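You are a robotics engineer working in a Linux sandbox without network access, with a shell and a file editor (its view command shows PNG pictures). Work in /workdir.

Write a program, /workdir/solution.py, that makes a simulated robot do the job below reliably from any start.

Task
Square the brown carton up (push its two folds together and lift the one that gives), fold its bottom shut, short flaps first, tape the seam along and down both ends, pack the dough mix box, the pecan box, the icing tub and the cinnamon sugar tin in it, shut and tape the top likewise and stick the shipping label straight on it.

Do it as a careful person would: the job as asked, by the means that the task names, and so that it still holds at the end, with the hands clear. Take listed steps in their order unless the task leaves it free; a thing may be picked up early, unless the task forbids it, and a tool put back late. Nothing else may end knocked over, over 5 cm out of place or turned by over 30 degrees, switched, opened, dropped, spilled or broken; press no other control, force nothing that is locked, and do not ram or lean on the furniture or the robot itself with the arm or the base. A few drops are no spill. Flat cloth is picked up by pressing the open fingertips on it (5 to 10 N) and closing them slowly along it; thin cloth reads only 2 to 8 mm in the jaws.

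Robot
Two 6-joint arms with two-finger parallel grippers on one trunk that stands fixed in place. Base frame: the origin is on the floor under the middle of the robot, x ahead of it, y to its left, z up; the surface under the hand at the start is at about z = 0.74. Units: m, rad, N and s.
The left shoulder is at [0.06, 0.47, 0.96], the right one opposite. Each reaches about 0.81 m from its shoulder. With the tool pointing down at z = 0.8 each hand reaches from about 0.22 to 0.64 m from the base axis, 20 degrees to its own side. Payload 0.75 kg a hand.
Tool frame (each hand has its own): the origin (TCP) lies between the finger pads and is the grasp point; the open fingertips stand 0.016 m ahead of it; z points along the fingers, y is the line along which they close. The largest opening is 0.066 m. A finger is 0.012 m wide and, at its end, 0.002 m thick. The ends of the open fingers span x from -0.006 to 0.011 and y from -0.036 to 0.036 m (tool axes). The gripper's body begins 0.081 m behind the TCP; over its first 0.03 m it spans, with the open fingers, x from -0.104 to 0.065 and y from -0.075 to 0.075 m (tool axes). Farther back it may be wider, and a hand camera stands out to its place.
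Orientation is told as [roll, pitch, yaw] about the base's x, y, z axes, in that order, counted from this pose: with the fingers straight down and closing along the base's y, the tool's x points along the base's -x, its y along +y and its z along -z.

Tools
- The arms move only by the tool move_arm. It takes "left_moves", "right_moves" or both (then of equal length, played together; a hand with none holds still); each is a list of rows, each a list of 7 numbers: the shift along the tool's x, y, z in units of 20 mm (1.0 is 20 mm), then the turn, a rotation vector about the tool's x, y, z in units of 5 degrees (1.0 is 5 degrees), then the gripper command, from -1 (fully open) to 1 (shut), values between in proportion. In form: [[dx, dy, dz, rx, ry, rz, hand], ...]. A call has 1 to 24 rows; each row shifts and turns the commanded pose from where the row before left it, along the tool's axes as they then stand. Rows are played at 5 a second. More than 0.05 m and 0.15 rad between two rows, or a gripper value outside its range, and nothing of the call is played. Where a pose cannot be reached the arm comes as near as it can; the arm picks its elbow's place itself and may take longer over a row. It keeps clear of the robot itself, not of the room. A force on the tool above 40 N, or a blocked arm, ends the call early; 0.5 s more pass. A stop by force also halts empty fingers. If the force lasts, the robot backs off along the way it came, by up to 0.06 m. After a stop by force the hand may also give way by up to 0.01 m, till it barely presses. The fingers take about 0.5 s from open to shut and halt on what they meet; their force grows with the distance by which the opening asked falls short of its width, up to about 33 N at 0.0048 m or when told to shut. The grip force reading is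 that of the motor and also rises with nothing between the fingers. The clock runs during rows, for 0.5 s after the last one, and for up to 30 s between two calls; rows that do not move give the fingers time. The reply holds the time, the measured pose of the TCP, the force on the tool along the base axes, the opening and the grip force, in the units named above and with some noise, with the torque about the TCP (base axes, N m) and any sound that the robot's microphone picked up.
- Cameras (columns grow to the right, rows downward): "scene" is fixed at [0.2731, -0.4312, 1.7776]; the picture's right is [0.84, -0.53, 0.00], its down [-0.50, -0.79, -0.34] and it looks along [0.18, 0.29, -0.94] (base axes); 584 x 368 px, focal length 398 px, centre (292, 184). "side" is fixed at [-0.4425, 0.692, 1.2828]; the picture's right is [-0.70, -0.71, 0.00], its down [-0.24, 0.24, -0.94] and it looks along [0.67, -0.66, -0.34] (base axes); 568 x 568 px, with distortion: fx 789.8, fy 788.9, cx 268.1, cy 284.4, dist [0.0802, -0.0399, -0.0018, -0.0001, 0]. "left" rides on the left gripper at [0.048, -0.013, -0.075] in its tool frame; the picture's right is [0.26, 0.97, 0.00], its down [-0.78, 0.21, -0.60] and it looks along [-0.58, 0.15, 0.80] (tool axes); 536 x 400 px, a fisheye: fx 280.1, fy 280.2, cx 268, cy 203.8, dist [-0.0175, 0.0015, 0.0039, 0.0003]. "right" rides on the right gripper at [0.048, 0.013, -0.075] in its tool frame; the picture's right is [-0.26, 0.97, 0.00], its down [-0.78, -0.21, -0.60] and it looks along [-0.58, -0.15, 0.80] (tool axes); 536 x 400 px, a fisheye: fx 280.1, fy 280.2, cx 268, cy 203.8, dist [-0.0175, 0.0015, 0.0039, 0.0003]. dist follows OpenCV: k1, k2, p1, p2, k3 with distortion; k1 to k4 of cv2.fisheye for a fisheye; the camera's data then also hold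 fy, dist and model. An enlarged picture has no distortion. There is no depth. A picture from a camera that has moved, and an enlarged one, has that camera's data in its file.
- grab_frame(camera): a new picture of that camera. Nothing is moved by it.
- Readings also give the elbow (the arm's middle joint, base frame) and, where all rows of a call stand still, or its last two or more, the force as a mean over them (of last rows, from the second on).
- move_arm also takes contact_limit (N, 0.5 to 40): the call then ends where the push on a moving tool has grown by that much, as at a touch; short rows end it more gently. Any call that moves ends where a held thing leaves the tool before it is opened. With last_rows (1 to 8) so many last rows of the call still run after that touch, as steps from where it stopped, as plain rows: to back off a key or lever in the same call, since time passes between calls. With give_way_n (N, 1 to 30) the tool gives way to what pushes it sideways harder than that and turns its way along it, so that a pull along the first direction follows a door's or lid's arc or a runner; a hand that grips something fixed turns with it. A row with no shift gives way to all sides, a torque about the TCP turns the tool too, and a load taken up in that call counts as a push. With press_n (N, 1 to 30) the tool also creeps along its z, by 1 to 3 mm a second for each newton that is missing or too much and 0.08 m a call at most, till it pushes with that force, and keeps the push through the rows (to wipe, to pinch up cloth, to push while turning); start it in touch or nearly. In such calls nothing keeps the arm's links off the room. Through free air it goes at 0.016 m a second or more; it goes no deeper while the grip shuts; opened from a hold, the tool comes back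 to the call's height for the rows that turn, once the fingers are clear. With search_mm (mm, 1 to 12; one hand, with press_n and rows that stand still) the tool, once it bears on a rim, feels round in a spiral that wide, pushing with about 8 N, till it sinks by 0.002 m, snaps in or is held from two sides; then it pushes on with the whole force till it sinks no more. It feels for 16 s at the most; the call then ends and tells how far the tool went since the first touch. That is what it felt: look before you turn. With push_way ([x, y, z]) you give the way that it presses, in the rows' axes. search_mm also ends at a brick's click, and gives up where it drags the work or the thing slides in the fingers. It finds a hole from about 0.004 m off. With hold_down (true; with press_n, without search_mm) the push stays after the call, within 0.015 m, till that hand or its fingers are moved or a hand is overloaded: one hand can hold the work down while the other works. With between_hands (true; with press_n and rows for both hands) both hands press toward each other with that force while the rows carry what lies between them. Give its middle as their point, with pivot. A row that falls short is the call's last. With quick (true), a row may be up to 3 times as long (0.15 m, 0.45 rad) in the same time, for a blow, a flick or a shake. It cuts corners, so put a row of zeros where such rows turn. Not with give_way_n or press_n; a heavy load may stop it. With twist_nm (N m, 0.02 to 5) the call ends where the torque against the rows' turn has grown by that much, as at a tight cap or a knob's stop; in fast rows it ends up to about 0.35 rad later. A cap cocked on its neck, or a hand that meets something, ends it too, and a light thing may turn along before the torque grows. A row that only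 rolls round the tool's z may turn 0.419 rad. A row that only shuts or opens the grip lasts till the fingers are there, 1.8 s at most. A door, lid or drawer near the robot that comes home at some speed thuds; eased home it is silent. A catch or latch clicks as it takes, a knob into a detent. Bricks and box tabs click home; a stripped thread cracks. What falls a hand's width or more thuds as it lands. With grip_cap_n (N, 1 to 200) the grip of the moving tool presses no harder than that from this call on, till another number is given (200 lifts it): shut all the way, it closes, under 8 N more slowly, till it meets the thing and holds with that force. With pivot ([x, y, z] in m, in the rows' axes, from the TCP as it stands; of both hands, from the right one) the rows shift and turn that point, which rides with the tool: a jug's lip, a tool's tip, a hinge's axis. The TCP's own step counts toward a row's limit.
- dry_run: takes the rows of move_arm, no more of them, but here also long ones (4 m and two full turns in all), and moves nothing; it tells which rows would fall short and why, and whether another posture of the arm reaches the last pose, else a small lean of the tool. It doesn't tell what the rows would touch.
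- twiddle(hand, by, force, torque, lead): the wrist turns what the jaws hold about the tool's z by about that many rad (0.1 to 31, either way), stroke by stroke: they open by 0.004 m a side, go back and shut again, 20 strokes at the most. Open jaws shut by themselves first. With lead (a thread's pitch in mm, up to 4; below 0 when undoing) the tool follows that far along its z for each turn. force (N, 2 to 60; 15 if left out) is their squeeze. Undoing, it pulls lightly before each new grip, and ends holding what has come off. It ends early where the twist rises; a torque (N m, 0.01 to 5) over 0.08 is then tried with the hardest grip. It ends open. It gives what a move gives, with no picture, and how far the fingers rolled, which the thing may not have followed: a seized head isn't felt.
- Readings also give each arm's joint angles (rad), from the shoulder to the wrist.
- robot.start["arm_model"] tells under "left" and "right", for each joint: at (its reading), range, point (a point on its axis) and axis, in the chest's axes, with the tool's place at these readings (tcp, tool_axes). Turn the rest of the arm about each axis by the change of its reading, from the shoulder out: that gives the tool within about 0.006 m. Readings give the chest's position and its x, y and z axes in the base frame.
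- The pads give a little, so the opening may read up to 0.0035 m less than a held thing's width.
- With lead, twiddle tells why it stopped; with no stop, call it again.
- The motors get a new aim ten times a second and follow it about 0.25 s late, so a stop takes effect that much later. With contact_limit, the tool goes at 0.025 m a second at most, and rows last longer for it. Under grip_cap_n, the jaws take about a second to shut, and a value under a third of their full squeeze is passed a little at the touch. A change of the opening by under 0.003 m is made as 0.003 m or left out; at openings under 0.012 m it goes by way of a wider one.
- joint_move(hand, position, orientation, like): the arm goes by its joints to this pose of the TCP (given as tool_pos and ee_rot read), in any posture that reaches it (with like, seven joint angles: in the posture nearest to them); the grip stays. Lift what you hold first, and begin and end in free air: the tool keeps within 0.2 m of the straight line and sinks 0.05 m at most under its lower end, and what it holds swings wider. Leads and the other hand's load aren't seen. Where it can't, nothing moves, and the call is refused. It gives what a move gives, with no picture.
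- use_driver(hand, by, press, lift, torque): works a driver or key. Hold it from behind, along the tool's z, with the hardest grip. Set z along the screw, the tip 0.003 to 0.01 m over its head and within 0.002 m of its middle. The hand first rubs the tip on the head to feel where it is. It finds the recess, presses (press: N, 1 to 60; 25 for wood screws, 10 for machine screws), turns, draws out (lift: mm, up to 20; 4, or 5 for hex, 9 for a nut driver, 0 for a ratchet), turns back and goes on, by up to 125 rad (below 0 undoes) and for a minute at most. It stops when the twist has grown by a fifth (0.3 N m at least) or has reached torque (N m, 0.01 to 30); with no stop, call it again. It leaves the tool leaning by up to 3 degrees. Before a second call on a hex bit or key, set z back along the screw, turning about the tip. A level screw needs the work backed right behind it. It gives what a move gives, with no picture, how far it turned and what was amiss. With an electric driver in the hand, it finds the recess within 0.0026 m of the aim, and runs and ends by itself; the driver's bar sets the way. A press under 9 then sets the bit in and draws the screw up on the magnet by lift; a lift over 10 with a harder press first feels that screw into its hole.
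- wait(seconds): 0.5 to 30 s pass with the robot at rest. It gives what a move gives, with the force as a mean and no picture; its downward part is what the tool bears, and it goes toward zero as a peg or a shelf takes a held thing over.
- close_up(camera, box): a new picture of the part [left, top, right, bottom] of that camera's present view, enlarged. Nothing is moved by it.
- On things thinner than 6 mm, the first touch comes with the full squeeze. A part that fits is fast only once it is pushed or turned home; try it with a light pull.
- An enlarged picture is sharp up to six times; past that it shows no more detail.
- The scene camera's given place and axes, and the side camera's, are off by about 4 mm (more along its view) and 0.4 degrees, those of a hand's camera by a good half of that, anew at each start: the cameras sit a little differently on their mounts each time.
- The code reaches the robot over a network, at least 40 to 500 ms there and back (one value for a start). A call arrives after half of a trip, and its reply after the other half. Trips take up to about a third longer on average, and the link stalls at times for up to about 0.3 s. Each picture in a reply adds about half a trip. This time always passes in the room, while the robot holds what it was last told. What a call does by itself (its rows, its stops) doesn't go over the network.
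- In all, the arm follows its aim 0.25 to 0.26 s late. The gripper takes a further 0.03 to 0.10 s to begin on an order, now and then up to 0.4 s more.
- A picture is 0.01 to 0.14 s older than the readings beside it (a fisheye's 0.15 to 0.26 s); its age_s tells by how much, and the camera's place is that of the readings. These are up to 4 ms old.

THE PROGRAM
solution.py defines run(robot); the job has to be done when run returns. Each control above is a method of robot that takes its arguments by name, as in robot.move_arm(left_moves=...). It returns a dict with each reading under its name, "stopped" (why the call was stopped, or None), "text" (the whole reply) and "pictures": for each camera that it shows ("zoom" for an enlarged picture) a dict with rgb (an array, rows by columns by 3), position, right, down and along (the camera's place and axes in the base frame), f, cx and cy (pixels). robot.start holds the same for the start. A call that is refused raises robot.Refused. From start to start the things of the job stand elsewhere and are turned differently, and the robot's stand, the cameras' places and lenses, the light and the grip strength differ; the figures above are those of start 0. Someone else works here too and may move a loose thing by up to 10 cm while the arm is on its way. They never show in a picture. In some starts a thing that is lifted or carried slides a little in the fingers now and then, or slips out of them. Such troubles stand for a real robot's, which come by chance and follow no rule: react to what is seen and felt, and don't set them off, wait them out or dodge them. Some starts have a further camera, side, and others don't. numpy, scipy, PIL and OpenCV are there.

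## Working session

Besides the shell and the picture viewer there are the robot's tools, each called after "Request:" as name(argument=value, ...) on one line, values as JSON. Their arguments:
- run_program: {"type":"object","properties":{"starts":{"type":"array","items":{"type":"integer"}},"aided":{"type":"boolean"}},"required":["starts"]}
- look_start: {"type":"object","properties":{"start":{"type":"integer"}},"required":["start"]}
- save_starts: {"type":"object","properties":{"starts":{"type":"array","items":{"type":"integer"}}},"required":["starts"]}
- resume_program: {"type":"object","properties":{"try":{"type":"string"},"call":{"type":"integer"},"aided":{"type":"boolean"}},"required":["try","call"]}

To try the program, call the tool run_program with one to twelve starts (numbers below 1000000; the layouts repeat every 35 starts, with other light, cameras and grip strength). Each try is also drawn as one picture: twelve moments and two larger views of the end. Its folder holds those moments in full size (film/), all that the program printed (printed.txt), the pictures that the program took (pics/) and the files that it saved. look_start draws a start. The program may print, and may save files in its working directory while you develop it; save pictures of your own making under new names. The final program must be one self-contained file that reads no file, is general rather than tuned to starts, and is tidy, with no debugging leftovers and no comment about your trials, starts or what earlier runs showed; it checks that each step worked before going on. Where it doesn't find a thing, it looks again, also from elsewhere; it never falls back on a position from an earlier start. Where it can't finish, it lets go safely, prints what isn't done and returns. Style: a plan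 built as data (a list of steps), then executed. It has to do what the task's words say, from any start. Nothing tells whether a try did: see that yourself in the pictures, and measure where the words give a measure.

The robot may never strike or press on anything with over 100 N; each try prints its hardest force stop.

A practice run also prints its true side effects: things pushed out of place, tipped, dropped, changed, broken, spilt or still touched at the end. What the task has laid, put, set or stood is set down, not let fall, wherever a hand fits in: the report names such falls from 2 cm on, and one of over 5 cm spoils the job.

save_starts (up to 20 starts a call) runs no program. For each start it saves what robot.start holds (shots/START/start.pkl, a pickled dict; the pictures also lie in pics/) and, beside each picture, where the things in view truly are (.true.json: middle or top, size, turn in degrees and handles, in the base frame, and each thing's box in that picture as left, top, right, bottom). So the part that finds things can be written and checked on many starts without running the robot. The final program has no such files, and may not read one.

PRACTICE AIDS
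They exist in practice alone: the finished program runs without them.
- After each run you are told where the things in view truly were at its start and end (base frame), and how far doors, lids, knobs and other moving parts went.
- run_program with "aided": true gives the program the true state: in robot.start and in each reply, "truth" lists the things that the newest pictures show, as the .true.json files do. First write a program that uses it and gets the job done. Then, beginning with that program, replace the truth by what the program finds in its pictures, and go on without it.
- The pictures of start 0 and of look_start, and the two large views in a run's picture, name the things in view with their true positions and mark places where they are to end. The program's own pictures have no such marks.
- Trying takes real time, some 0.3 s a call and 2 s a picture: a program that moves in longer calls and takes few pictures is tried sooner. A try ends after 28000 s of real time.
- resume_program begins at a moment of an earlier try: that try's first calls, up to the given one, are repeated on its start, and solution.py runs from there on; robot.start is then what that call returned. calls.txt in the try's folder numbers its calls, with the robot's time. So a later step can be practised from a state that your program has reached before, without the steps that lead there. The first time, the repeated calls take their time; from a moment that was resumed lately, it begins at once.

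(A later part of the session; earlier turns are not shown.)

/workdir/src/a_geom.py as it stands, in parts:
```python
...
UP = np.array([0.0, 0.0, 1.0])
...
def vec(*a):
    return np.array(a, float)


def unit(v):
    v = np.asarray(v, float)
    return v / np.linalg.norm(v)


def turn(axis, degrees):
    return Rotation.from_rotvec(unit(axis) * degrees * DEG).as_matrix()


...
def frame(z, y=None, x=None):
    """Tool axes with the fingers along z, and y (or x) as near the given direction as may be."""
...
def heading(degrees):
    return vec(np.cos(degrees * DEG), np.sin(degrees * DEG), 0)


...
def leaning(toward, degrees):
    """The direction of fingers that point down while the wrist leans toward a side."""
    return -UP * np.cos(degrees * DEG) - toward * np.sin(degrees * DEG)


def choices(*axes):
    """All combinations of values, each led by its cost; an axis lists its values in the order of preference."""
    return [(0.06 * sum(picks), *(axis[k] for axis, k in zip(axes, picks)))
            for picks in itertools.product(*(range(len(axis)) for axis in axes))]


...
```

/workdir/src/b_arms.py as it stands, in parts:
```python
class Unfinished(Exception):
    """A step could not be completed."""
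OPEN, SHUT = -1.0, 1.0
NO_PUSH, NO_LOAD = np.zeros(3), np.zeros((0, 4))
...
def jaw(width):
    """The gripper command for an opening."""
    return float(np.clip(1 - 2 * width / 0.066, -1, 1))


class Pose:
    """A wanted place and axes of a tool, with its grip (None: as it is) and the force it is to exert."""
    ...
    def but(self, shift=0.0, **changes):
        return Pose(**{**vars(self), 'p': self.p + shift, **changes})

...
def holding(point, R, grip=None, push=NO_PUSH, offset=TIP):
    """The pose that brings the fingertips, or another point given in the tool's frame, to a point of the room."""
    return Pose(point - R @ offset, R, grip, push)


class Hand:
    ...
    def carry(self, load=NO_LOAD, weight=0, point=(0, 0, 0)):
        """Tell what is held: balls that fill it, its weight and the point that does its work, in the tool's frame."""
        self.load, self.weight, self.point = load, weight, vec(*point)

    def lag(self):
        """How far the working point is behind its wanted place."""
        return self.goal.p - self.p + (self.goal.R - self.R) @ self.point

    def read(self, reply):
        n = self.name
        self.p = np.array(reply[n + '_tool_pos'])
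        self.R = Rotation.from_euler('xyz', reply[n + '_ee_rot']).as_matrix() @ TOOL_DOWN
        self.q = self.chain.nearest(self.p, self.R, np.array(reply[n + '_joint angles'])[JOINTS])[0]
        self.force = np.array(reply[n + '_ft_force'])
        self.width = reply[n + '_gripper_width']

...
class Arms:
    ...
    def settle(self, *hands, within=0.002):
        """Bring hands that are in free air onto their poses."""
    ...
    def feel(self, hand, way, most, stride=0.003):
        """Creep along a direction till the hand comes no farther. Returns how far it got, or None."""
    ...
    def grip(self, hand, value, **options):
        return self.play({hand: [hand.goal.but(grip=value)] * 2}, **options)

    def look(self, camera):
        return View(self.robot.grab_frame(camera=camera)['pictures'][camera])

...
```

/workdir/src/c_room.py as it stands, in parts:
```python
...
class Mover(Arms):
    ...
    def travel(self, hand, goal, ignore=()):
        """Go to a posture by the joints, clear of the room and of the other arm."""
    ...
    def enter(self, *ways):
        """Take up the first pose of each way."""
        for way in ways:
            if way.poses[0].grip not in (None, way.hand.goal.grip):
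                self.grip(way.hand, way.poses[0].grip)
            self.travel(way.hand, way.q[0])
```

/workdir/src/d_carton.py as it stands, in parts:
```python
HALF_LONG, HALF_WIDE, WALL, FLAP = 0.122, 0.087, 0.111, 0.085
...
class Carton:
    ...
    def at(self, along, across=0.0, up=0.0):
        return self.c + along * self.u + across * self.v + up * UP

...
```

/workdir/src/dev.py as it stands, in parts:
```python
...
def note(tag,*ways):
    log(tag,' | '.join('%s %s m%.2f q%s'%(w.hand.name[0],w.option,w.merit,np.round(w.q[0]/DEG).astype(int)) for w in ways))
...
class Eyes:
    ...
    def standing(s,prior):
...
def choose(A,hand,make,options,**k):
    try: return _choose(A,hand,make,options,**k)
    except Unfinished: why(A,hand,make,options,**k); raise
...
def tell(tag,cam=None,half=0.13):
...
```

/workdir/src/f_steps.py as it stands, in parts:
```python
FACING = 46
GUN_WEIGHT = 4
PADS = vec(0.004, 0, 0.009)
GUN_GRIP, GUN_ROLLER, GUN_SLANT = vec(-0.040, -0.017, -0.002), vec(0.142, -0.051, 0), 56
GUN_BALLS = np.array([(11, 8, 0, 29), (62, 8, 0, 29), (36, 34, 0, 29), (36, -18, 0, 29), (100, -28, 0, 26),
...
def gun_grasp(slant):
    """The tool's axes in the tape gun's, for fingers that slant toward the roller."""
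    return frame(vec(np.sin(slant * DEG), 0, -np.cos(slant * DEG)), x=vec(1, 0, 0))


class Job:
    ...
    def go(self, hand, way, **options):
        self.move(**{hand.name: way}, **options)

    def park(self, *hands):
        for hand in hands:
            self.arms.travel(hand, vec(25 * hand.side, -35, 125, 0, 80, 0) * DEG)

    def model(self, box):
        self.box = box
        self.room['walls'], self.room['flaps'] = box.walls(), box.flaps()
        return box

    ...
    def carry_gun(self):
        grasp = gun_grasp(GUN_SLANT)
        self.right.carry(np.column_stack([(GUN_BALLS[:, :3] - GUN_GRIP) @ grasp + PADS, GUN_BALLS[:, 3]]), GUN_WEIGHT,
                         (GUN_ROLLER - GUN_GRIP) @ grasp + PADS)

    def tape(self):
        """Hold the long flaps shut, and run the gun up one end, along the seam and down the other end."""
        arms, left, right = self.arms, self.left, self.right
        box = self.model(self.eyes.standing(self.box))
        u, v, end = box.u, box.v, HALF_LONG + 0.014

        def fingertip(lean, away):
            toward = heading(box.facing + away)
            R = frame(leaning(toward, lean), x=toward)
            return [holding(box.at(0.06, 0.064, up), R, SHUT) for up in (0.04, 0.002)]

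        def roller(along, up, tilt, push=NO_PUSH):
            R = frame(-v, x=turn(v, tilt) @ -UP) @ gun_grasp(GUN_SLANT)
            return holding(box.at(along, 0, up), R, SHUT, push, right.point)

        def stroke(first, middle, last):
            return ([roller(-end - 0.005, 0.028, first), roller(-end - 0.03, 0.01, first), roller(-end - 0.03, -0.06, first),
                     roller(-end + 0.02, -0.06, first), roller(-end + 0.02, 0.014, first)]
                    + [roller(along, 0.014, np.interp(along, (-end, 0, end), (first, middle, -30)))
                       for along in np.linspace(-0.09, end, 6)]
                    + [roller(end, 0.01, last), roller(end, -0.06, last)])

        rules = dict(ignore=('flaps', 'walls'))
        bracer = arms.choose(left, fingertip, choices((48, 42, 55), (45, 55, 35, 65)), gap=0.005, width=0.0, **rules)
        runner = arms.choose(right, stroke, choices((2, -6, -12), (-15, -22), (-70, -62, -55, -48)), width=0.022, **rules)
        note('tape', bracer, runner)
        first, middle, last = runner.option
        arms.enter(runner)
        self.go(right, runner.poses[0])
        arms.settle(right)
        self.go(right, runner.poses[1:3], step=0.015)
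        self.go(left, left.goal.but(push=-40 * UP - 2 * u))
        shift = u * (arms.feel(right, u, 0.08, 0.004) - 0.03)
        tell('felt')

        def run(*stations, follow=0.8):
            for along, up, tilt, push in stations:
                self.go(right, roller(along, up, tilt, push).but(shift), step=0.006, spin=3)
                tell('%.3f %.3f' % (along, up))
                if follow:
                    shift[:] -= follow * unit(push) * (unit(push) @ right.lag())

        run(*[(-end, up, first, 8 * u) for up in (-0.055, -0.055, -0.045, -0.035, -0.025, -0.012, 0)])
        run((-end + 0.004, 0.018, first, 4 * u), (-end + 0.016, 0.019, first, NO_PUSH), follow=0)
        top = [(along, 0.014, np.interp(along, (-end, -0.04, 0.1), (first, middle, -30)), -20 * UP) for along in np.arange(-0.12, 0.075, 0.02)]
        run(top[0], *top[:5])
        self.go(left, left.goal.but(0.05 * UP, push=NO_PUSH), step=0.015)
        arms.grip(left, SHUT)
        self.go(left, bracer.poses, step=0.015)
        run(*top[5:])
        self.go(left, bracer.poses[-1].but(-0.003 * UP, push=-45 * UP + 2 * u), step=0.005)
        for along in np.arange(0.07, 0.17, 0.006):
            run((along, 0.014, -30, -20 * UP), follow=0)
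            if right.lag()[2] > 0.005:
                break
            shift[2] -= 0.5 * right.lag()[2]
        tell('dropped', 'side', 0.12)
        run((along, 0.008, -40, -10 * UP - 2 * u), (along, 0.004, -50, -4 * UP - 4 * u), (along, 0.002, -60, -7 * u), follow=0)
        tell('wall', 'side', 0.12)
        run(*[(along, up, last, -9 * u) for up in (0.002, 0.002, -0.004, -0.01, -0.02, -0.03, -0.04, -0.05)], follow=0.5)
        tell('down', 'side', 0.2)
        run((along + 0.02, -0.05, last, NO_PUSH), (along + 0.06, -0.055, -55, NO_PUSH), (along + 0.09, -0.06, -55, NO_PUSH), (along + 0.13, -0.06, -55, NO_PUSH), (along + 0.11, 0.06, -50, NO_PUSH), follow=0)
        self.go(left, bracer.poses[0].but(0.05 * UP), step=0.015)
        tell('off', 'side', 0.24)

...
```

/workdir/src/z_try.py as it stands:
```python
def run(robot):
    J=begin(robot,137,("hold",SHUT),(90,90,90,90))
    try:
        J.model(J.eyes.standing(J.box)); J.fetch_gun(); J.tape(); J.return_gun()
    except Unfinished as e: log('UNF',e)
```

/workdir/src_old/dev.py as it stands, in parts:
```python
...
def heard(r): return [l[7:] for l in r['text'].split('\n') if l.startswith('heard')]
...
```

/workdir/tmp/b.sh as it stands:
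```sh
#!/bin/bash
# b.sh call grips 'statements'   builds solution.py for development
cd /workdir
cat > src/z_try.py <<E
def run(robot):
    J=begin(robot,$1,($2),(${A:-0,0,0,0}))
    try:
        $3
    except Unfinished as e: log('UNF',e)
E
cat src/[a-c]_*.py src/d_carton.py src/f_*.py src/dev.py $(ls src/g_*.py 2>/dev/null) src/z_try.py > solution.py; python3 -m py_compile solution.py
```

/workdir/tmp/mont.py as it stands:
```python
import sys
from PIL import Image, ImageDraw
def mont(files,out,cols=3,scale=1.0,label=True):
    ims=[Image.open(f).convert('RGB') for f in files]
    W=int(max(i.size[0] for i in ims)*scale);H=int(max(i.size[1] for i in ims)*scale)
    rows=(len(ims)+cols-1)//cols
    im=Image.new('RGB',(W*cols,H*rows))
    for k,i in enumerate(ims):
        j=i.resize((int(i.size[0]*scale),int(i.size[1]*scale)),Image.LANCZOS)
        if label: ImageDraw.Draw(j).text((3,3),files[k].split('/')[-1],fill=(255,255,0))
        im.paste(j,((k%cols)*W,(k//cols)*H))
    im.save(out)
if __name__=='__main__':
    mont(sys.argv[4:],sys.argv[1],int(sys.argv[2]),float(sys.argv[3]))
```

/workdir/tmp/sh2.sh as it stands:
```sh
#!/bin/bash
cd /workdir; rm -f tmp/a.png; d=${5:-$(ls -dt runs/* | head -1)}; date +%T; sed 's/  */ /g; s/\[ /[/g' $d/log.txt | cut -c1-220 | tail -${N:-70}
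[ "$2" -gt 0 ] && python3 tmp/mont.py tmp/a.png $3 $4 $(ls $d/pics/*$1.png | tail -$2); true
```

```bash
cd /workdir && cat > tmp/lg.sh <<'E'
#!/bin/bash
/workdir/tmp/sh2.sh "$@" | sed 's/lag.-\?[0-9]* /lag[/; s/vuz.-\?[0-9]* /[/; s#/t[0-9]*##'
E
chmod +x tmp/lg.sh; N=66 tmp/lg.sh zoom 0;  d=$(ls -dt runs/* | head -1); python3 tmp/mont.py tmp/a.png 5 0.55 $(ls $d/pics/*zoom.png | tail -8) $(ls $d/pics/*right.png | tail -1)
```

```text
16:38:19
 box [0.4287 -0.1957 0.937 ] 57 [89.8, 89.8, 90.0, 89.3] top 0.937
gun r (-14, -6, 15) m1.64 q[1 9 126 -19 35 -145]
 box [0.4287 -0.1958 0.937 ] 57 [89.9, 89.9, 90.2, 89.5] top 0.937
tape l (48, 45) m1.96 q[53 39 58 28 42 -38] | r (-6, -15, -70) m1.91 q[14 19 51 19 80 -43]
felt #184 [-121 -63] lag[-1 3] w21.6 BOX384,-270,881/y-33 Fb90 GUN2,-159,82/t89 Kb90 lb90 lw92 rb90
-0.136 -0.055 #185 [-114 -58] lag[-8 3] w21.9 GUN9,-154,88
-0.136 -0.055 #186 [-113 -59] lag[-3 4] w21.9 BOX384,-271,881/y-33 GUN9,-151,87/t89
-0.136 -0.045 #187 [-110 -51] lag[-4 6] w22.1 BOX383,-272,881/y-33 GUN9,-149,95/t89
-0.136 -0.035 #188 [-107 -41] lag[-4 6] w22.4 *rip GUN8,-146,106
-0.136 -0.025 #189 [-104 -31] lag[-3 6] w22.4 *rip GUN8,-145,116
-0.136 -0.012 #190 [-102 -20] lag[-3 8] w22.7 GUN8,-143,128
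-0.136 0.000 #191 [-102 -6] lag[-1 6] w22.7 *rip GUN9,-141,143
-0.132 0.018 #192 [-94 12] lag[-3 6] w22.7 *rip GUN7,-136,160
-0.120 0.019 #193 [-84 17] lag[-2 2] w21.6 GUN4,-124,162
-0.120 0.014 #194 [-85 16] lag[-1 -2] w21.6 *rip GUN2,-119,162
-0.120 0.014 #195 [-85 16] lag[-1 0] w21.6 
-0.100 0.014 #196 [-70 15] lag[4 1] w21.6 GUN0,-99,163
-0.080 0.014 #197 [-51 13] lag[5 2] w21.6 *rip GUN1,-74,163
-0.060 0.014 #198 [-29 12] lag[3 1] w21.6 *rip GUN3,-48,164
-0.040 0.014 #199 [-9 11] lag[3 2] w21.6 *rip GUN5,-23,164
-0.020 0.014 #203 [12 10] lag[2 2] w21.6 *rip, rip GUN6,6,163
0.000 0.014 #204 [33 9] lag[2 1] w21.6 *rip GUN8,31,163
0.020 0.014 #205 [52 7] lag[2 1] w21.6 *rip GUN8,58,163
0.040 0.014 #206 [74 7] lag[0 1] w21.6 *rip GUN7,85,162
0.060 0.014 #207 [92 4] lag[2 2] w21.6 *rip GUN8,111,161
0.070 0.014 #209 [102 3] lag[2 2] w21.9 GUN9,134,158
0.076 0.014 #210 [107 2] lag[3 2] w21.9 GUN9,140,157
0.082 0.014 #211 [111 1] lag[5 1] w21.9 *rip GUN10,144,157
0.088 0.014 #212 [117 1] lag[6 1] w21.9 GUN10,150,157
0.094 0.014 #213 [123 1] lag[5 0] w21.9 GUN10,156,157
0.100 0.014 #214 [127 0] lag[7 1] w21.9 GUN10,161,157
0.106 0.014 #215 [150 -8] lag[-10 9] w21.6 GUN9,178,146
dropped #216 [150 -8] lag[-10 9] w21.6 GUN9,179,144
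0.106 0.008 #217 [142 -16] lag[-2 11] w21.6 GUN8,198,132
0.106 0.004 #218 [132 -15] lag[9 6] w21.6 GUN11,216,122
0.106 0.002 #219 [127 -16] lag[13 5] w21.6 GUN12,234,105
wall #220 [127 -16] lag[13 5] w21.6 
0.106 0.002 #221 [125 -17] lag[15 6] w21.6 GUN14,252,86
0.106 0.002 #222 [124 -18] lag[9 7] w21.9 GUN14,251,84
0.106 -0.004 #223 [123 -23] lag[5 6] w21.9 GUN13,251,79
0.106 -0.010 #224 [122 -28] lag[4 5] w21.9 GUN12,249,74
0.106 -0.020 #225 [120 -40] lag[3 7] w21.9 GUN13,248,62
0.106 -0.030 #226 [119 -50] lag[3 7] w22.1 GUN12,247,51
0.106 -0.040 #227 [118 -60] lag[2 7] w22.1 GUN13,246,41
0.106 -0.050 #228 [117 -69] lag[3 6] w22.4 BOX384,-272,881/y-33 GUN13,244,31/t90
down #229 [117 -69] lag[3 6] w22.4 
0.126 -0.050 #230 [139 -67] lag[-1 4] w22.4 GUN11,268,31
0.166 -0.055 #231 [181 -73] lag[-3 5] w22.4 *snap GUN11,281,52
0.196 -0.060 #232 [209 -78] lag[-1 5] w22.4 GUN9,309,47
0.236 -0.060 #233 [247 -77] lag[1 4] w22.4 GUN8,346,48
0.216 0.060 #234 [231 41] lag[-3 6] w22.4 GUN10,317,175
off #236 [231 41] lag[-4 5] w22.4 GUN9,316,177
over #245 |r e[-1 1 0] F[1 1 1] w22 GUN-237,-196,-38
 gun -26.0 40 in tool [32. -18. 43.] slant 16 w 0.0221
4 #248 |r e[0 -1 2] F[1 -1 4] w22 GUN-227,-200,-139
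 gun -18.0 16 in tool [41. -27. 28.] slant 17 w 0.0219
down #251 |r e[1 0 2] F[1 1 6] w22 GUN-224,-200,-165
 gun -15.0 6 in tool [44. -29. 17.] slant 17 w 0.0219
free #255 |r e[1 1 0] F[-1 0 -8] w50 lb90
 gun -16.0 0 in tool [27. -31. 82.] slant 16 w 0.0497
```

View /workdir/tmp/a.png

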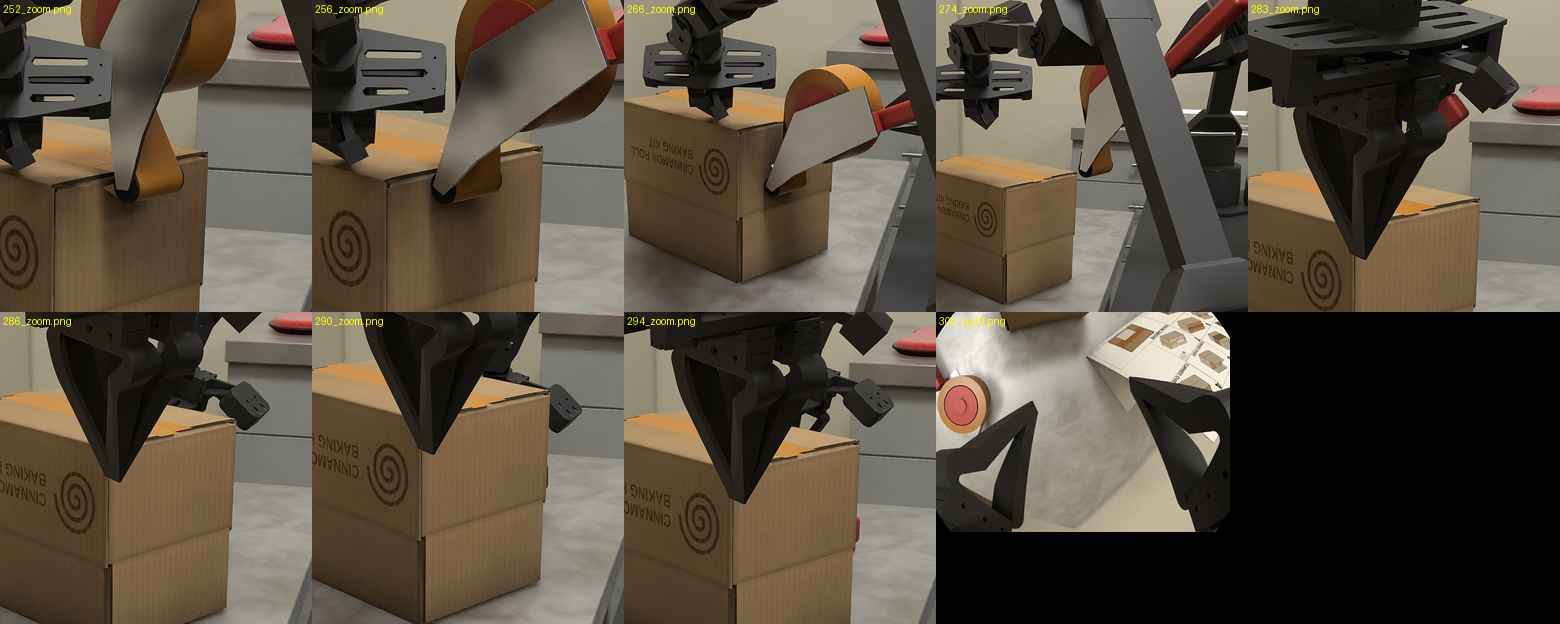

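```bash
cd /workdir && cat > src/g_exp.py <<'E'
def farwall(self):
    arms, left, right = self.arms, self.left, self.right
    box = self.model(self.eyes.standing(self.box)); self.carry_gun()
    u, v, end = box.u, box.v, HALF_LONG + 0.014
    def roller(along, up, tilt, push=NO_PUSH):
        R = turn(UP,YAW)@frame(-v, x=turn(v, tilt) @ -UP) @ gun_grasp(GUN_SLANT)
        return holding(box.at(along, ACROSS, up), R, SHUT, push, right.point)
    t=heading(box.facing+45); R=frame(leaning(t,48),x=t)
    self.go(left,[holding(box.at(0.06,0.064,0.03),R,SHUT),holding(box.at(0.06,0.064,-0.003),R,SHUT,-50*UP+2*u)],step=0.01)
    def run(*stations, follow=0.8):
        for along, up, tilt, push in stations:
            self.go(right, roller(along, up, tilt, push).but(shift), step=0.006, spin=3)
            tell('%.3f %.3f' % (np.linalg.norm(push), up))
            if follow: shift[:] -= follow * unit(push) * (unit(push) @ right.lag())
    for YAW,ACROSS in ((-5,-0.018),):
        self.go(right,[roller(end+0.03,0.03,-72),roller(end+0.03,0.002,-72)])
        shift=u*(0.03-arms.feel(right,-u,0.08,0.004)); tell('felt')
        run(*[(end,0.002,-72,-f*u) for f in (3,4,5,6,7,8)])
        tell('pressed','scene',0.15)
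        run(*[(end,up,-72,-8*u) for up in np.arange(-0.004,-0.05,-0.007)])
        tell('down','side',0.15)
    run((end+0.03,-0.06,-70,NO_PUSH),(end+0.06,-0.06,-60,NO_PUSH),(end+0.09,-0.06,-60,NO_PUSH),(end+0.12,-0.06,-60,NO_PUSH),(end+0.09,0.06,-50,NO_PUSH),follow=0)
    tell('off','side',0.24)
E
A=90,90,90,90 tmp/b.sh 255 'SHUT,SHUT' 'farwall(J)'
```

```text
(no output)
```

Request:
resume_program(try="067_start24", call=255, aided=true)

```text
start 24: the program ran to its end; ended at 354 s after 45 calls; force stops 0; side effects: kit carton back bottom is still touched; tape gun is still touched; picture: runs/072_start24/film.png
truly, at the start (base frame, m): brown carton middle [0.382, -0.01, 0.742], turned -92.0 degrees; dough mix box middle [0.395, 0.377, 0.779], turned -72.0 degrees; brown carton inside top [0.332, -0.008, 0.828], turned -92.0 degrees; pecan box middle [0.33, 0.262, 0.771], turned -72.0 degrees; icing tub middle [0.302, 0.378, 0.774], turned -75.0 degrees; cinnamon sugar tin middle [0.424, 0.265, 0.78], turned -75.0 degrees; shipping label middle [0.524, 0.175, 0.815], turned -99.0 degrees; brown carton left wall middle [0.383, 0.026, 0.749], turned to 2.0 degrees (shut 90.0, open 0.0); brown carton left bottom flap middle [0.288, 0.029, 0.749], turned to 0.0 degrees (shut 90.0, open 0.0); brown carton front bottom flap middle [0.283, -0.006, 0.742], turned to 0.0 degrees (shut 90.0, open 0.0); packing board middle [0.361, 0.323, 0.742], turned -75.0 degrees; brown carton back wall middle [0.375, -0.179, 0.752], turned to 178.0 degrees (shut 90.0, open 0.0); brown carton back bottom flap middle [0.277, -0.176, 0.752], turned to 0.0 degrees (shut 90.0, open 0.0); brown carton left top flap middle [0.478, 0.022, 0.749], turned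 to 0.0 degrees (shut 90.0, open 0.0); brown carton front top flap middle [0.481, -0.013, 0.742], turned to 0.0 degrees (shut 90.0, open 0.0); brown carton back top flap middle [0.474, -0.183, 0.752], turned to 0.0 degrees (shut 90.0, open 0.0)
truly, at the end (base frame, m): brown carton middle [0.389, -0.275, 0.881], turned -32.0 degrees; dough mix box middle [0.395, 0.377, 0.779], turned -72.0 degrees; brown carton inside top [0.435, -0.201, 0.931], turned -32.0 degrees; pecan box middle [0.33, 0.262, 0.771], turned -72.0 degrees; icing tub middle [0.302, 0.378, 0.774], turned -75.0 degrees; cinnamon sugar tin middle [0.424, 0.265, 0.78], turned -75.0 degrees; shipping label middle [0.524, 0.175, 0.815], turned -99.0 degrees; brown carton back bottom flap middle [0.452, -0.16, 0.937], turned to 90.2 degrees (shut 90.0, open 0.0); brown carton left bottom flap middle [0.366, -0.156, 0.933], turned to 89.9 degrees (shut 90.0, open 0.0); red tape gun middle [0.183, -0.046, 1.126], turned -33.0 degrees; brown carton back wall middle [0.475, -0.124, 0.881], turned to 87.9 degrees (shut 90.0, open 0.0); brown carton left wall middle [0.329, -0.135, 0.881], turned to 92.1 degrees (shut 90.0, open 0.0); brown carton front bottom flap middle [0.412, -0.238, 0.937], turned to 90.0 degrees (shut 90.0, open 0.0); brown carton back top flap middle [0.474, -0.125, 0.783], turned to 1.9 degrees (shut 90.0, open 0.0); brown carton left top flap middle [0.329, -0.135, 0.786], turned to -0.0 degrees (shut 90.0, open 0.0); brown carton right wall middle [0.536, -0.263, 0.881], turned to 92.1 degrees (shut 90.0, open 0.0)
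truly, parts that move: brown carton left wall turns from 90 (shut) to 0 (open) degrees: 2 at the start, 2 to 92.1 on the way, 92.1 at the end; brown carton left bottom flap turns from 90 (shut) to 0 (open) degrees: 0 at the start, 0 to 89.9 on the way, 89.9 at the end; brown carton front bottom flap turns from 90 (shut) to 0 (open) degrees: 0 at the start, 0 to 90.1 on the way, 90 at the end; brown carton back wall turns from 90 (shut) to 0 (open) degrees: 178 at the start, 87.9 to 178 on the way, 87.9 at the end; brown carton back bottom flap turns from 90 (shut) to 0 (open) degrees: 0 at the start, 0 to 90.2 on the way, 90.2 at the end; brown carton left top flap turns from 90 (shut) to 0 (open) degrees: 0 at the start, 0 to 0 on the way, -0 at the end; brown carton front top flap turns from 90 (shut) to 0 (open) degrees: 0 at the start, 0 to 0 on the way, 0 at the end; brown carton back top flap turns from 90 (shut) to 0 (open) degrees: 0 at the start, 0 to 1.9 on the way, 1.9 at the end
```

```bash
cd /workdir && N=60 tmp/lg.sh zoom 3 3 0.7
```

```text
16:40:31
 box [0.4314 -0.1989 0.937 ] 58 [89.9, 89.9, 90.2, 90.1] top 0.937
felt #277 [117 -4] lag[-1 6] w22.4 BOX389,-275,881/y-32 Fb90 GUN3,248,91/t89 Kb90 lb90 lw92 rb90
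3.000 0.002 #278 [117 -4] lag[-1 6] w22.4 
4.000 0.002 #279 [117 -4] lag[0 6] w22.4 GUN4,247,91
5.000 0.002 #280 [117 -4] lag[0 6] w22.4 
6.000 0.002 #281 [117 -4] lag[0 6] w22.4 
7.000 0.002 #282 [117 -4] lag[0 6] w22.4 *rip 
8.000 0.002 #283 [118 -4] lag[0 6] w22.4 
pressed #285 [118 -4] lag[0 6] w22.4 
8.000 -0.004 #286 [117 -12] lag[0 8] w22.4 GUN5,247,85
8.000 -0.011 #287 [117 -18] lag[0 7] w22.4 *rip GUN5,247,77
8.000 -0.018 #288 [116 -24] lag[1 6] w22.4 GUN5,247,72
8.000 -0.025 #289 [116 -31] lag[0 6] w22.4 GUN4,246,64
8.000 -0.032 #290 [116 -38] lag[0 6] w22.4 *rip GUN5,245,57
8.000 -0.039 #291 [116 -45] lag[0 6] w22.4 GUN6,246,50
8.000 -0.046 #292 [115 -52] lag[0 6] w22.4 GUN5,245,42
down #293 [115 -52] lag[0 6] w22.4 
0.000 -0.060 #294 [147 -65] lag[-2 5] w22.4 GUN4,275,32
0.000 -0.060 #295 [178 -67] lag[-3 7] w22.4 GUN2,288,49
0.000 -0.060 #296 [207 -65] lag[-1 5] w22.4 *snap GUN0,315,52
0.000 -0.060 #297 [236 -66] lag[-1 6] w22.4 GUN-0,344,51
0.000 0.060 #299 [208 55] lag[-3 5] w22.4 GUN-2,292,189
off #300 [208 55] lag[-3 5] w22.4 
```

View /workdir/tmp/a.png

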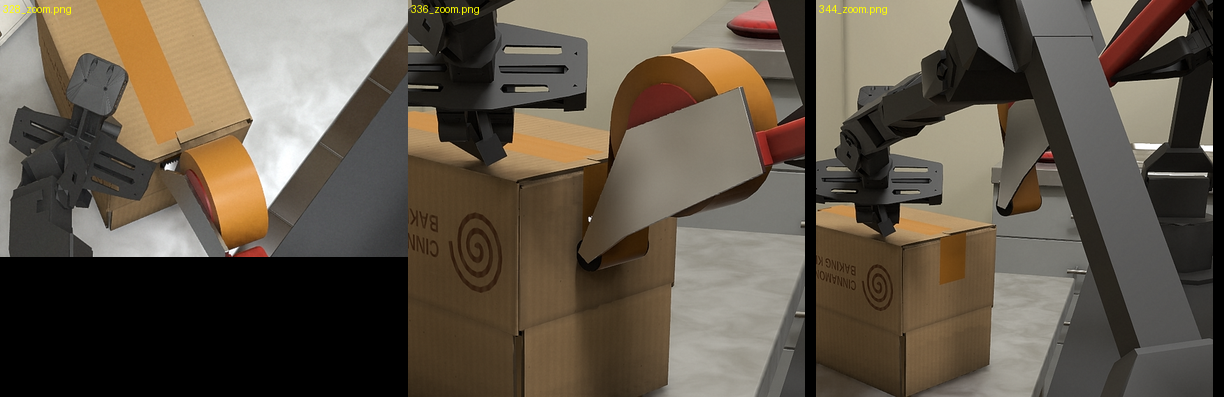

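```bash
cd /workdir && rm src/g_exp.py
python3 - <<'E'
s=open('src/f_steps.py').read()
s=s.replace("vec(0.142, -0.051, 0), 56","vec(0.142, -0.051, 0), 60")
a=s.index("    def tape(self):")
s=s[:a]+'''    def tape(self):
        """Hold the long flaps shut, and run the gun up one end, along the seam and down the other end."""
        arms, left, right = self.arms, self.left, self.right
        box = self.model(self.eyes.standing(self.box))
        u, v, end, shift = box.u, box.v, HALF_LONG + 0.014, np.zeros(3)

        def fingertip(lean, away):
            toward = heading(box.facing + away)
            R = frame(leaning(toward, lean), x=toward)
            return [holding(box.at(0.06, 0.064, up), R, SHUT) for up in (0.04, -0.002)]

        def roller(along, up, tilt, push=NO_PUSH):
            R = turn(u, -GUN_DROOP) @ frame(-v, x=turn(v, tilt) @ -UP) @ gun_grasp(GUN_SLANT)
            return holding(box.at(along, 0, up) + shift, R, SHUT, push, right.point)

        def on_top(along):
            return along, 0.014, np.interp(along, (-end, -0.04, 0.08), (first, middle, -30))

        def stroke(*tilts):
            nonlocal first, middle, last
            first, middle, last = tilts
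            return ([roller(-end - 0.005, 0.028, first), roller(-end - 0.025, 0.01, first), roller(-end - 0.025, -0.048, first),
                     roller(-end + 0.02, -0.048, first)] + [roller(*on_top(a)) for a in np.linspace(-0.11, end + 0.015, 7)]
                    + [roller(end, 0, last), roller(end - 0.02, -0.06, last), roller(end + 0.03, -0.06, last + 15),
                       roller(end + 0.06, 0.05, last + 25)])

        def press(station, push, follow=0.8):
            """Press the roller on at a station, and let the track follow the surface. Tells whether tape was drawn."""
            arms.heard = ''
            self.go(right, roller(*station, push), step=0.006, spin=3)
            shift[:] -= follow * unit(push) * (unit(push) @ right.lag()) if follow else 0
            drawn = arms.heard.count('rip')
            tell('%.3f %.3f' % station[:2])
            return drawn

        def lay(stations, push, patience):
            """Roll along stations; where no tape is drawn for a while, go back and try beside the track."""
            laid = 0
            for aside in (-0.012, 0.024, -0.036, 0.048, None):
                for k in range(laid, len(stations)):
                    if press(stations[k], push):
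                        laid = k
                    elif k - laid >= patience:
                        break
                else:
                    return
                if aside is None:
                    raise Unfinished('the tape does not stick')
                self.go(right, right.goal.but(-0.008 * unit(push), push=NO_PUSH), step=0.006)
                shift[:] += aside * v
                self.go(right, roller(*stations[laid]).but(-0.008 * unit(push)), step=0.01)

        first = middle = last = 0
        rules = dict(ignore=('flaps', 'walls'))
        bracer = arms.choose(left, fingertip, choices((48, 42, 55), (45, 55, 35, 65)), gap=0.005, width=0.0, **rules)
        runner = arms.choose(right, stroke, choices((-4, -12), (-15, -22), (-70, -62)), width=0.022, **rules)
        note('tape', bracer, runner)
        stroke(*runner.option)
        arms.enter(runner)
        self.go(right, runner.poses[0])
        arms.settle(right)
        tell('hover', 'scene')
        self.go(right, runner.poses[1:3], step=0.015)
        self.go(left, left.goal.but(push=-50 * UP - 2 * u))
        shift += u * (arms.feel(right, u, 0.08, 0.004) - 0.025)
        lay([(-end, up, first) for up in (-0.048, -0.048, -0.048)], 9.5 * u, 2)
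        lay([(-end, up, first) for up in (-0.048, -0.036, -0.024, -0.012, 0)], 9.5 * u, 3)
        press((-end + 0.004, 0.018, first), 4 * u, 0)
        press((-end + 0.016, 0.019, first), NO_PUSH, 0)
        lay([on_top(along) for along in (-0.12, *np.arange(-0.12, -0.03, 0.014))], -22 * UP, 4)
        self.go(left, left.goal.but(0.05 * UP, push=NO_PUSH), step=0.015)
        arms.grip(left, SHUT)
        self.go(left, bracer.poses, step=0.015)
        lay([on_top(along) for along in np.arange(-0.036, 0.07, 0.014)], -22 * UP, 3)
        self.go(left, left.goal.but(push=-50 * UP + 2 * u))
        for along in np.arange(0.07, 0.17, 0.006):
            press(on_top(along), -22 * UP, 0)
            if right.lag()[2] > 0.005:
                break
            shift[2] -= 0.5 * right.lag()[2]
        for up, tilt, push in ((0.008, -40, -10 * UP - 2 * u), (0.004, -50, -4 * UP - 4 * u), (0.002, -60, -7 * u)):
            press((along, up, tilt), push, 0)
        lay([(along, up, last) for up in (0.002, 0.002, 0.002, -0.008, -0.018, -0.028, -0.038)], -9.5 * u, 3)
        press((along, -0.048, last), -9.5 * u)
        tell('down', 'side', 0.2)
        for tilt in (-60, -50, -42, -35):
            press((along, -0.048, tilt), -5 * u, 0)
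        tell('cut', 'side', 0.15)
        for out, up in ((0.03, -0.05), (0.06, -0.03), (0.07, 0.02), (0.07, 0.06), (0.07, 0.09)):
            press((along + out, up, -45), NO_PUSH, 0)
        self.go(left, bracer.poses[0].but(0.05 * UP), step=0.015)
        tell('off', 'side', 0.24)

    def return_gun(self):
        arms, hand, way = self.arms, self.right, self.gun_way
        self.park(self.left)
        arms.travel(hand, way.q[3])
        self.go(hand, way.poses[2], step=0.01)
        self.go(hand, way.poses[1].but(0.003 * UP, grip=SHUT), step=0.005)
        hand.carry()
        arms.grip(hand, jaw(0.05))
        self.go(hand, way.poses[0], step=0.01)
        box = self.box
        arms.grip(hand, OPEN)
        arms.enter(arms.choose(hand, lambda k, a: [Pose(box.at(-0.25, -0.03, -0.02), frame(leaning(turn(UP, k) @ -box.u, a), x=-box.u))], choices((0, -30, -60), (20, 10, 30))))
        arms.look('right')
        tell('end', 'scene', 0.4)
'''
s=s.replace("GUN_WEIGHT = 4","GUN_WEIGHT, GUN_DROOP = 4, 4")
open('src/f_steps.py','w').write(s)
E
python3 - <<'E'
import numpy as np
from scipy.spatial.transform import Rotation as R
# droop sign: tool z (down,+v) should be commanded higher (more toward +v)
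v=np.array([1,0,0.]);u=np.array([0,1,0.]);z=np.array([0.5,0,-0.866])
print(R.from_rotvec(u*np.radians(-4)).apply(z))
E
A=90,90,90,90 tmp/b.sh 137 '"hold",SHUT' 'J.model(J.eyes.standing(J.box)); J.fetch_gun(); J.tape(); J.return_gun()'
```

```text
[ 0.55919113  0.         -0.82901223]
```

Request:
resume_program(try="055_start24", call=137, aided=true)

```text
start 24: the program ran to its end; ended at 252 s after 71 calls; force stops 0; side effects: kit carton back bottom is still touched; kit carton front bottom is still touched; tape gun is still touched; picture: runs/073_start24/film.png
truly, at the start (base frame, m): brown carton middle [0.382, -0.01, 0.742], turned -92.0 degrees; dough mix box middle [0.395, 0.377, 0.779], turned -72.0 degrees; brown carton inside top [0.332, -0.008, 0.828], turned -92.0 degrees; pecan box middle [0.33, 0.262, 0.771], turned -72.0 degrees; icing tub middle [0.302, 0.378, 0.774], turned -75.0 degrees; cinnamon sugar tin middle [0.424, 0.265, 0.78], turned -75.0 degrees; shipping label middle [0.524, 0.175, 0.815], turned -99.0 degrees; brown carton left wall middle [0.383, 0.026, 0.749], turned to 2.0 degrees (shut 90.0, open 0.0); brown carton left bottom flap middle [0.288, 0.029, 0.749], turned to 0.0 degrees (shut 90.0, open 0.0); brown carton front bottom flap middle [0.283, -0.006, 0.742], turned to 0.0 degrees (shut 90.0, open 0.0); packing board middle [0.361, 0.323, 0.742], turned -75.0 degrees; brown carton back wall middle [0.375, -0.179, 0.752], turned to 178.0 degrees (shut 90.0, open 0.0); brown carton back bottom flap middle [0.277, -0.176, 0.752], turned to 0.0 degrees (shut 90.0, open 0.0); brown carton left top flap middle [0.478, 0.022, 0.749], turned to 0.0 degrees (shut 90.0, open 0.0); brown carton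 front top flap middle [0.481, -0.013, 0.742], turned to 0.0 degrees (shut 90.0, open 0.0); brown carton back top flap middle [0.474, -0.183, 0.752], turned to 0.0 degrees (shut 90.0, open 0.0)
truly, at the end (base frame, m): brown carton middle [0.384, -0.27, 0.881], turned -32.0 degrees; dough mix box middle [0.395, 0.377, 0.779], turned -72.0 degrees; brown carton inside top [0.431, -0.197, 0.931], turned -32.0 degrees; pecan box middle [0.33, 0.262, 0.771], turned -72.0 degrees; icing tub middle [0.302, 0.378, 0.774], turned -75.0 degrees; cinnamon sugar tin middle [0.424, 0.265, 0.78], turned -75.0 degrees; shipping label middle [0.524, 0.175, 0.815], turned -99.0 degrees; brown carton left bottom flap middle [0.362, -0.151, 0.933], turned to 90.0 degrees (shut 90.0, open 0.0); brown carton front bottom flap middle [0.407, -0.233, 0.937], turned to 90.3 degrees (shut 90.0, open 0.0); red tape gun middle [0.564, -0.258, 1.026], turned -34.0 degrees; brown carton back bottom flap middle [0.449, -0.156, 0.937], turned to 90.3 degrees (shut 90.0, open 0.0); brown carton left wall middle [0.325, -0.129, 0.881], turned to 92.1 degrees (shut 90.0, open 0.0); brown carton back wall middle [0.472, -0.12, 0.881], turned to 87.9 degrees (shut 90.0, open 0.0); brown carton right bottom flap middle [0.494, -0.238, 0.933], turned to 90.0 degrees (shut 90.0, open 0.0); brown carton left top flap middle [0.325, -0.13, 0.786], turned to -0.0 degrees (shut 90.0, open 0.0); brown carton right wall middle [0.531, -0.26, 0.881], turned to 92.1 degrees (shut 90.0, open 0.0)
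truly, parts that move: brown carton left wall turns from 90 (shut) to 0 (open) degrees: 2 at the start, 2 to 92.1 on the way, 92.1 at the end; brown carton left bottom flap turns from 90 (shut) to 0 (open) degrees: 0 at the start, 0 to 90 on the way, 90 at the end; brown carton front bottom flap turns from 90 (shut) to 0 (open) degrees: 0 at the start, 0 to 90.3 on the way, 90.3 at the end; brown carton back wall turns from 90 (shut) to 0 (open) degrees: 178 at the start, 87.9 to 178 on the way, 87.9 at the end; brown carton back bottom flap turns from 90 (shut) to 0 (open) degrees: 0 at the start, 0 to 90.3 on the way, 90.3 at the end; brown carton left top flap turns from 90 (shut) to 0 (open) degrees: 0 at the start, 0 to 0 on the way, -0 at the end; brown carton front top flap turns from 90 (shut) to 0 (open) degrees: 0 at the start, 0 to 0.1 on the way, 0.1 at the end; brown carton back top flap turns from 90 (shut) to 0 (open) degrees: 0 at the start, 0 to 0 on the way, 0 at the end
```

```bash
cd /workdir && N=70 tmp/lg.sh zoom 0 | sed 's/ w2[0-9.]*//; s/ #[0-9]*//' | paste - - | cut -c1-200;  d=$(ls -dt runs/* | head -1); python3 tmp/mont.py tmp/a.png 3 0.7 $(ls $d/pics/*zoom.png | tail -4) $(ls $d/pics/*right.png | tail -1)
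```

```text
16:44:00	 box [0.4287 -0.1957 0.937 ] 57 [89.8, 89.8, 90.0, 89.3] top 0.937
gun r (-14, -6, 15) m1.64 q[1 9 126 -19 35 -145]	 box [0.4287 -0.1958 0.937 ] 57 [89.9, 89.9, 90.2, 89.5] top 0.937
tape l (48, 45) m1.96 q[53 39 58 28 42 -38] | r (-4, -15, -70) m1.97 q[12 19 52 21 82 -44]	hover [-139 28] lag[-2 0] BOX384,-270,881/y-33 Fb90 GUN-9,-182,173/t90 Kb90 lb90 lw92 rb90
-0.136 -0.048 [-112 -51] lag[-11 3] *rip GUN-1,-156,95	-0.136 -0.048 [-105 -54] lag[-9 6] GUN1,-151,93
-0.136 -0.048 [-103 -54] lag[-4 6] BOX384,-271,881/y-33 GUN-2,-149,93/t90	-0.136 -0.048 [-104 -51] lag[1 3] GUN-18,-148,95
-0.136 -0.048 [-104 -51] lag[0 3] GUN-17,-148,95	-0.136 -0.048 [-103 -51] lag[-1 3] 
-0.136 -0.048 [-103 -53] lag[-1 5] GUN6,-148,92	-0.136 -0.048 [-103 -53] lag[0 5] GUN6,-147,92
-0.136 -0.048 [-102 -53] lag[-1 5] 	-0.136 -0.048 [-103 -52] lag[1 4] BOX383,-271,881/y-32 GUN-29,-150,91/t89
-0.136 -0.048 [-103 -52] lag[0 4] 	-0.136 -0.048 [-103 -52] lag[0 4] 
-0.136 -0.048 [-101 -54] lag[-2 6] BOX384,-270,881/y-32 GUN21,-147,88/t89	-0.136 -0.048 [-101 -54] lag[-1 6] 
-0.136 -0.048 [-101 -54] lag[0 6] GUN21,-147,89	UNF the tape does not stick
```

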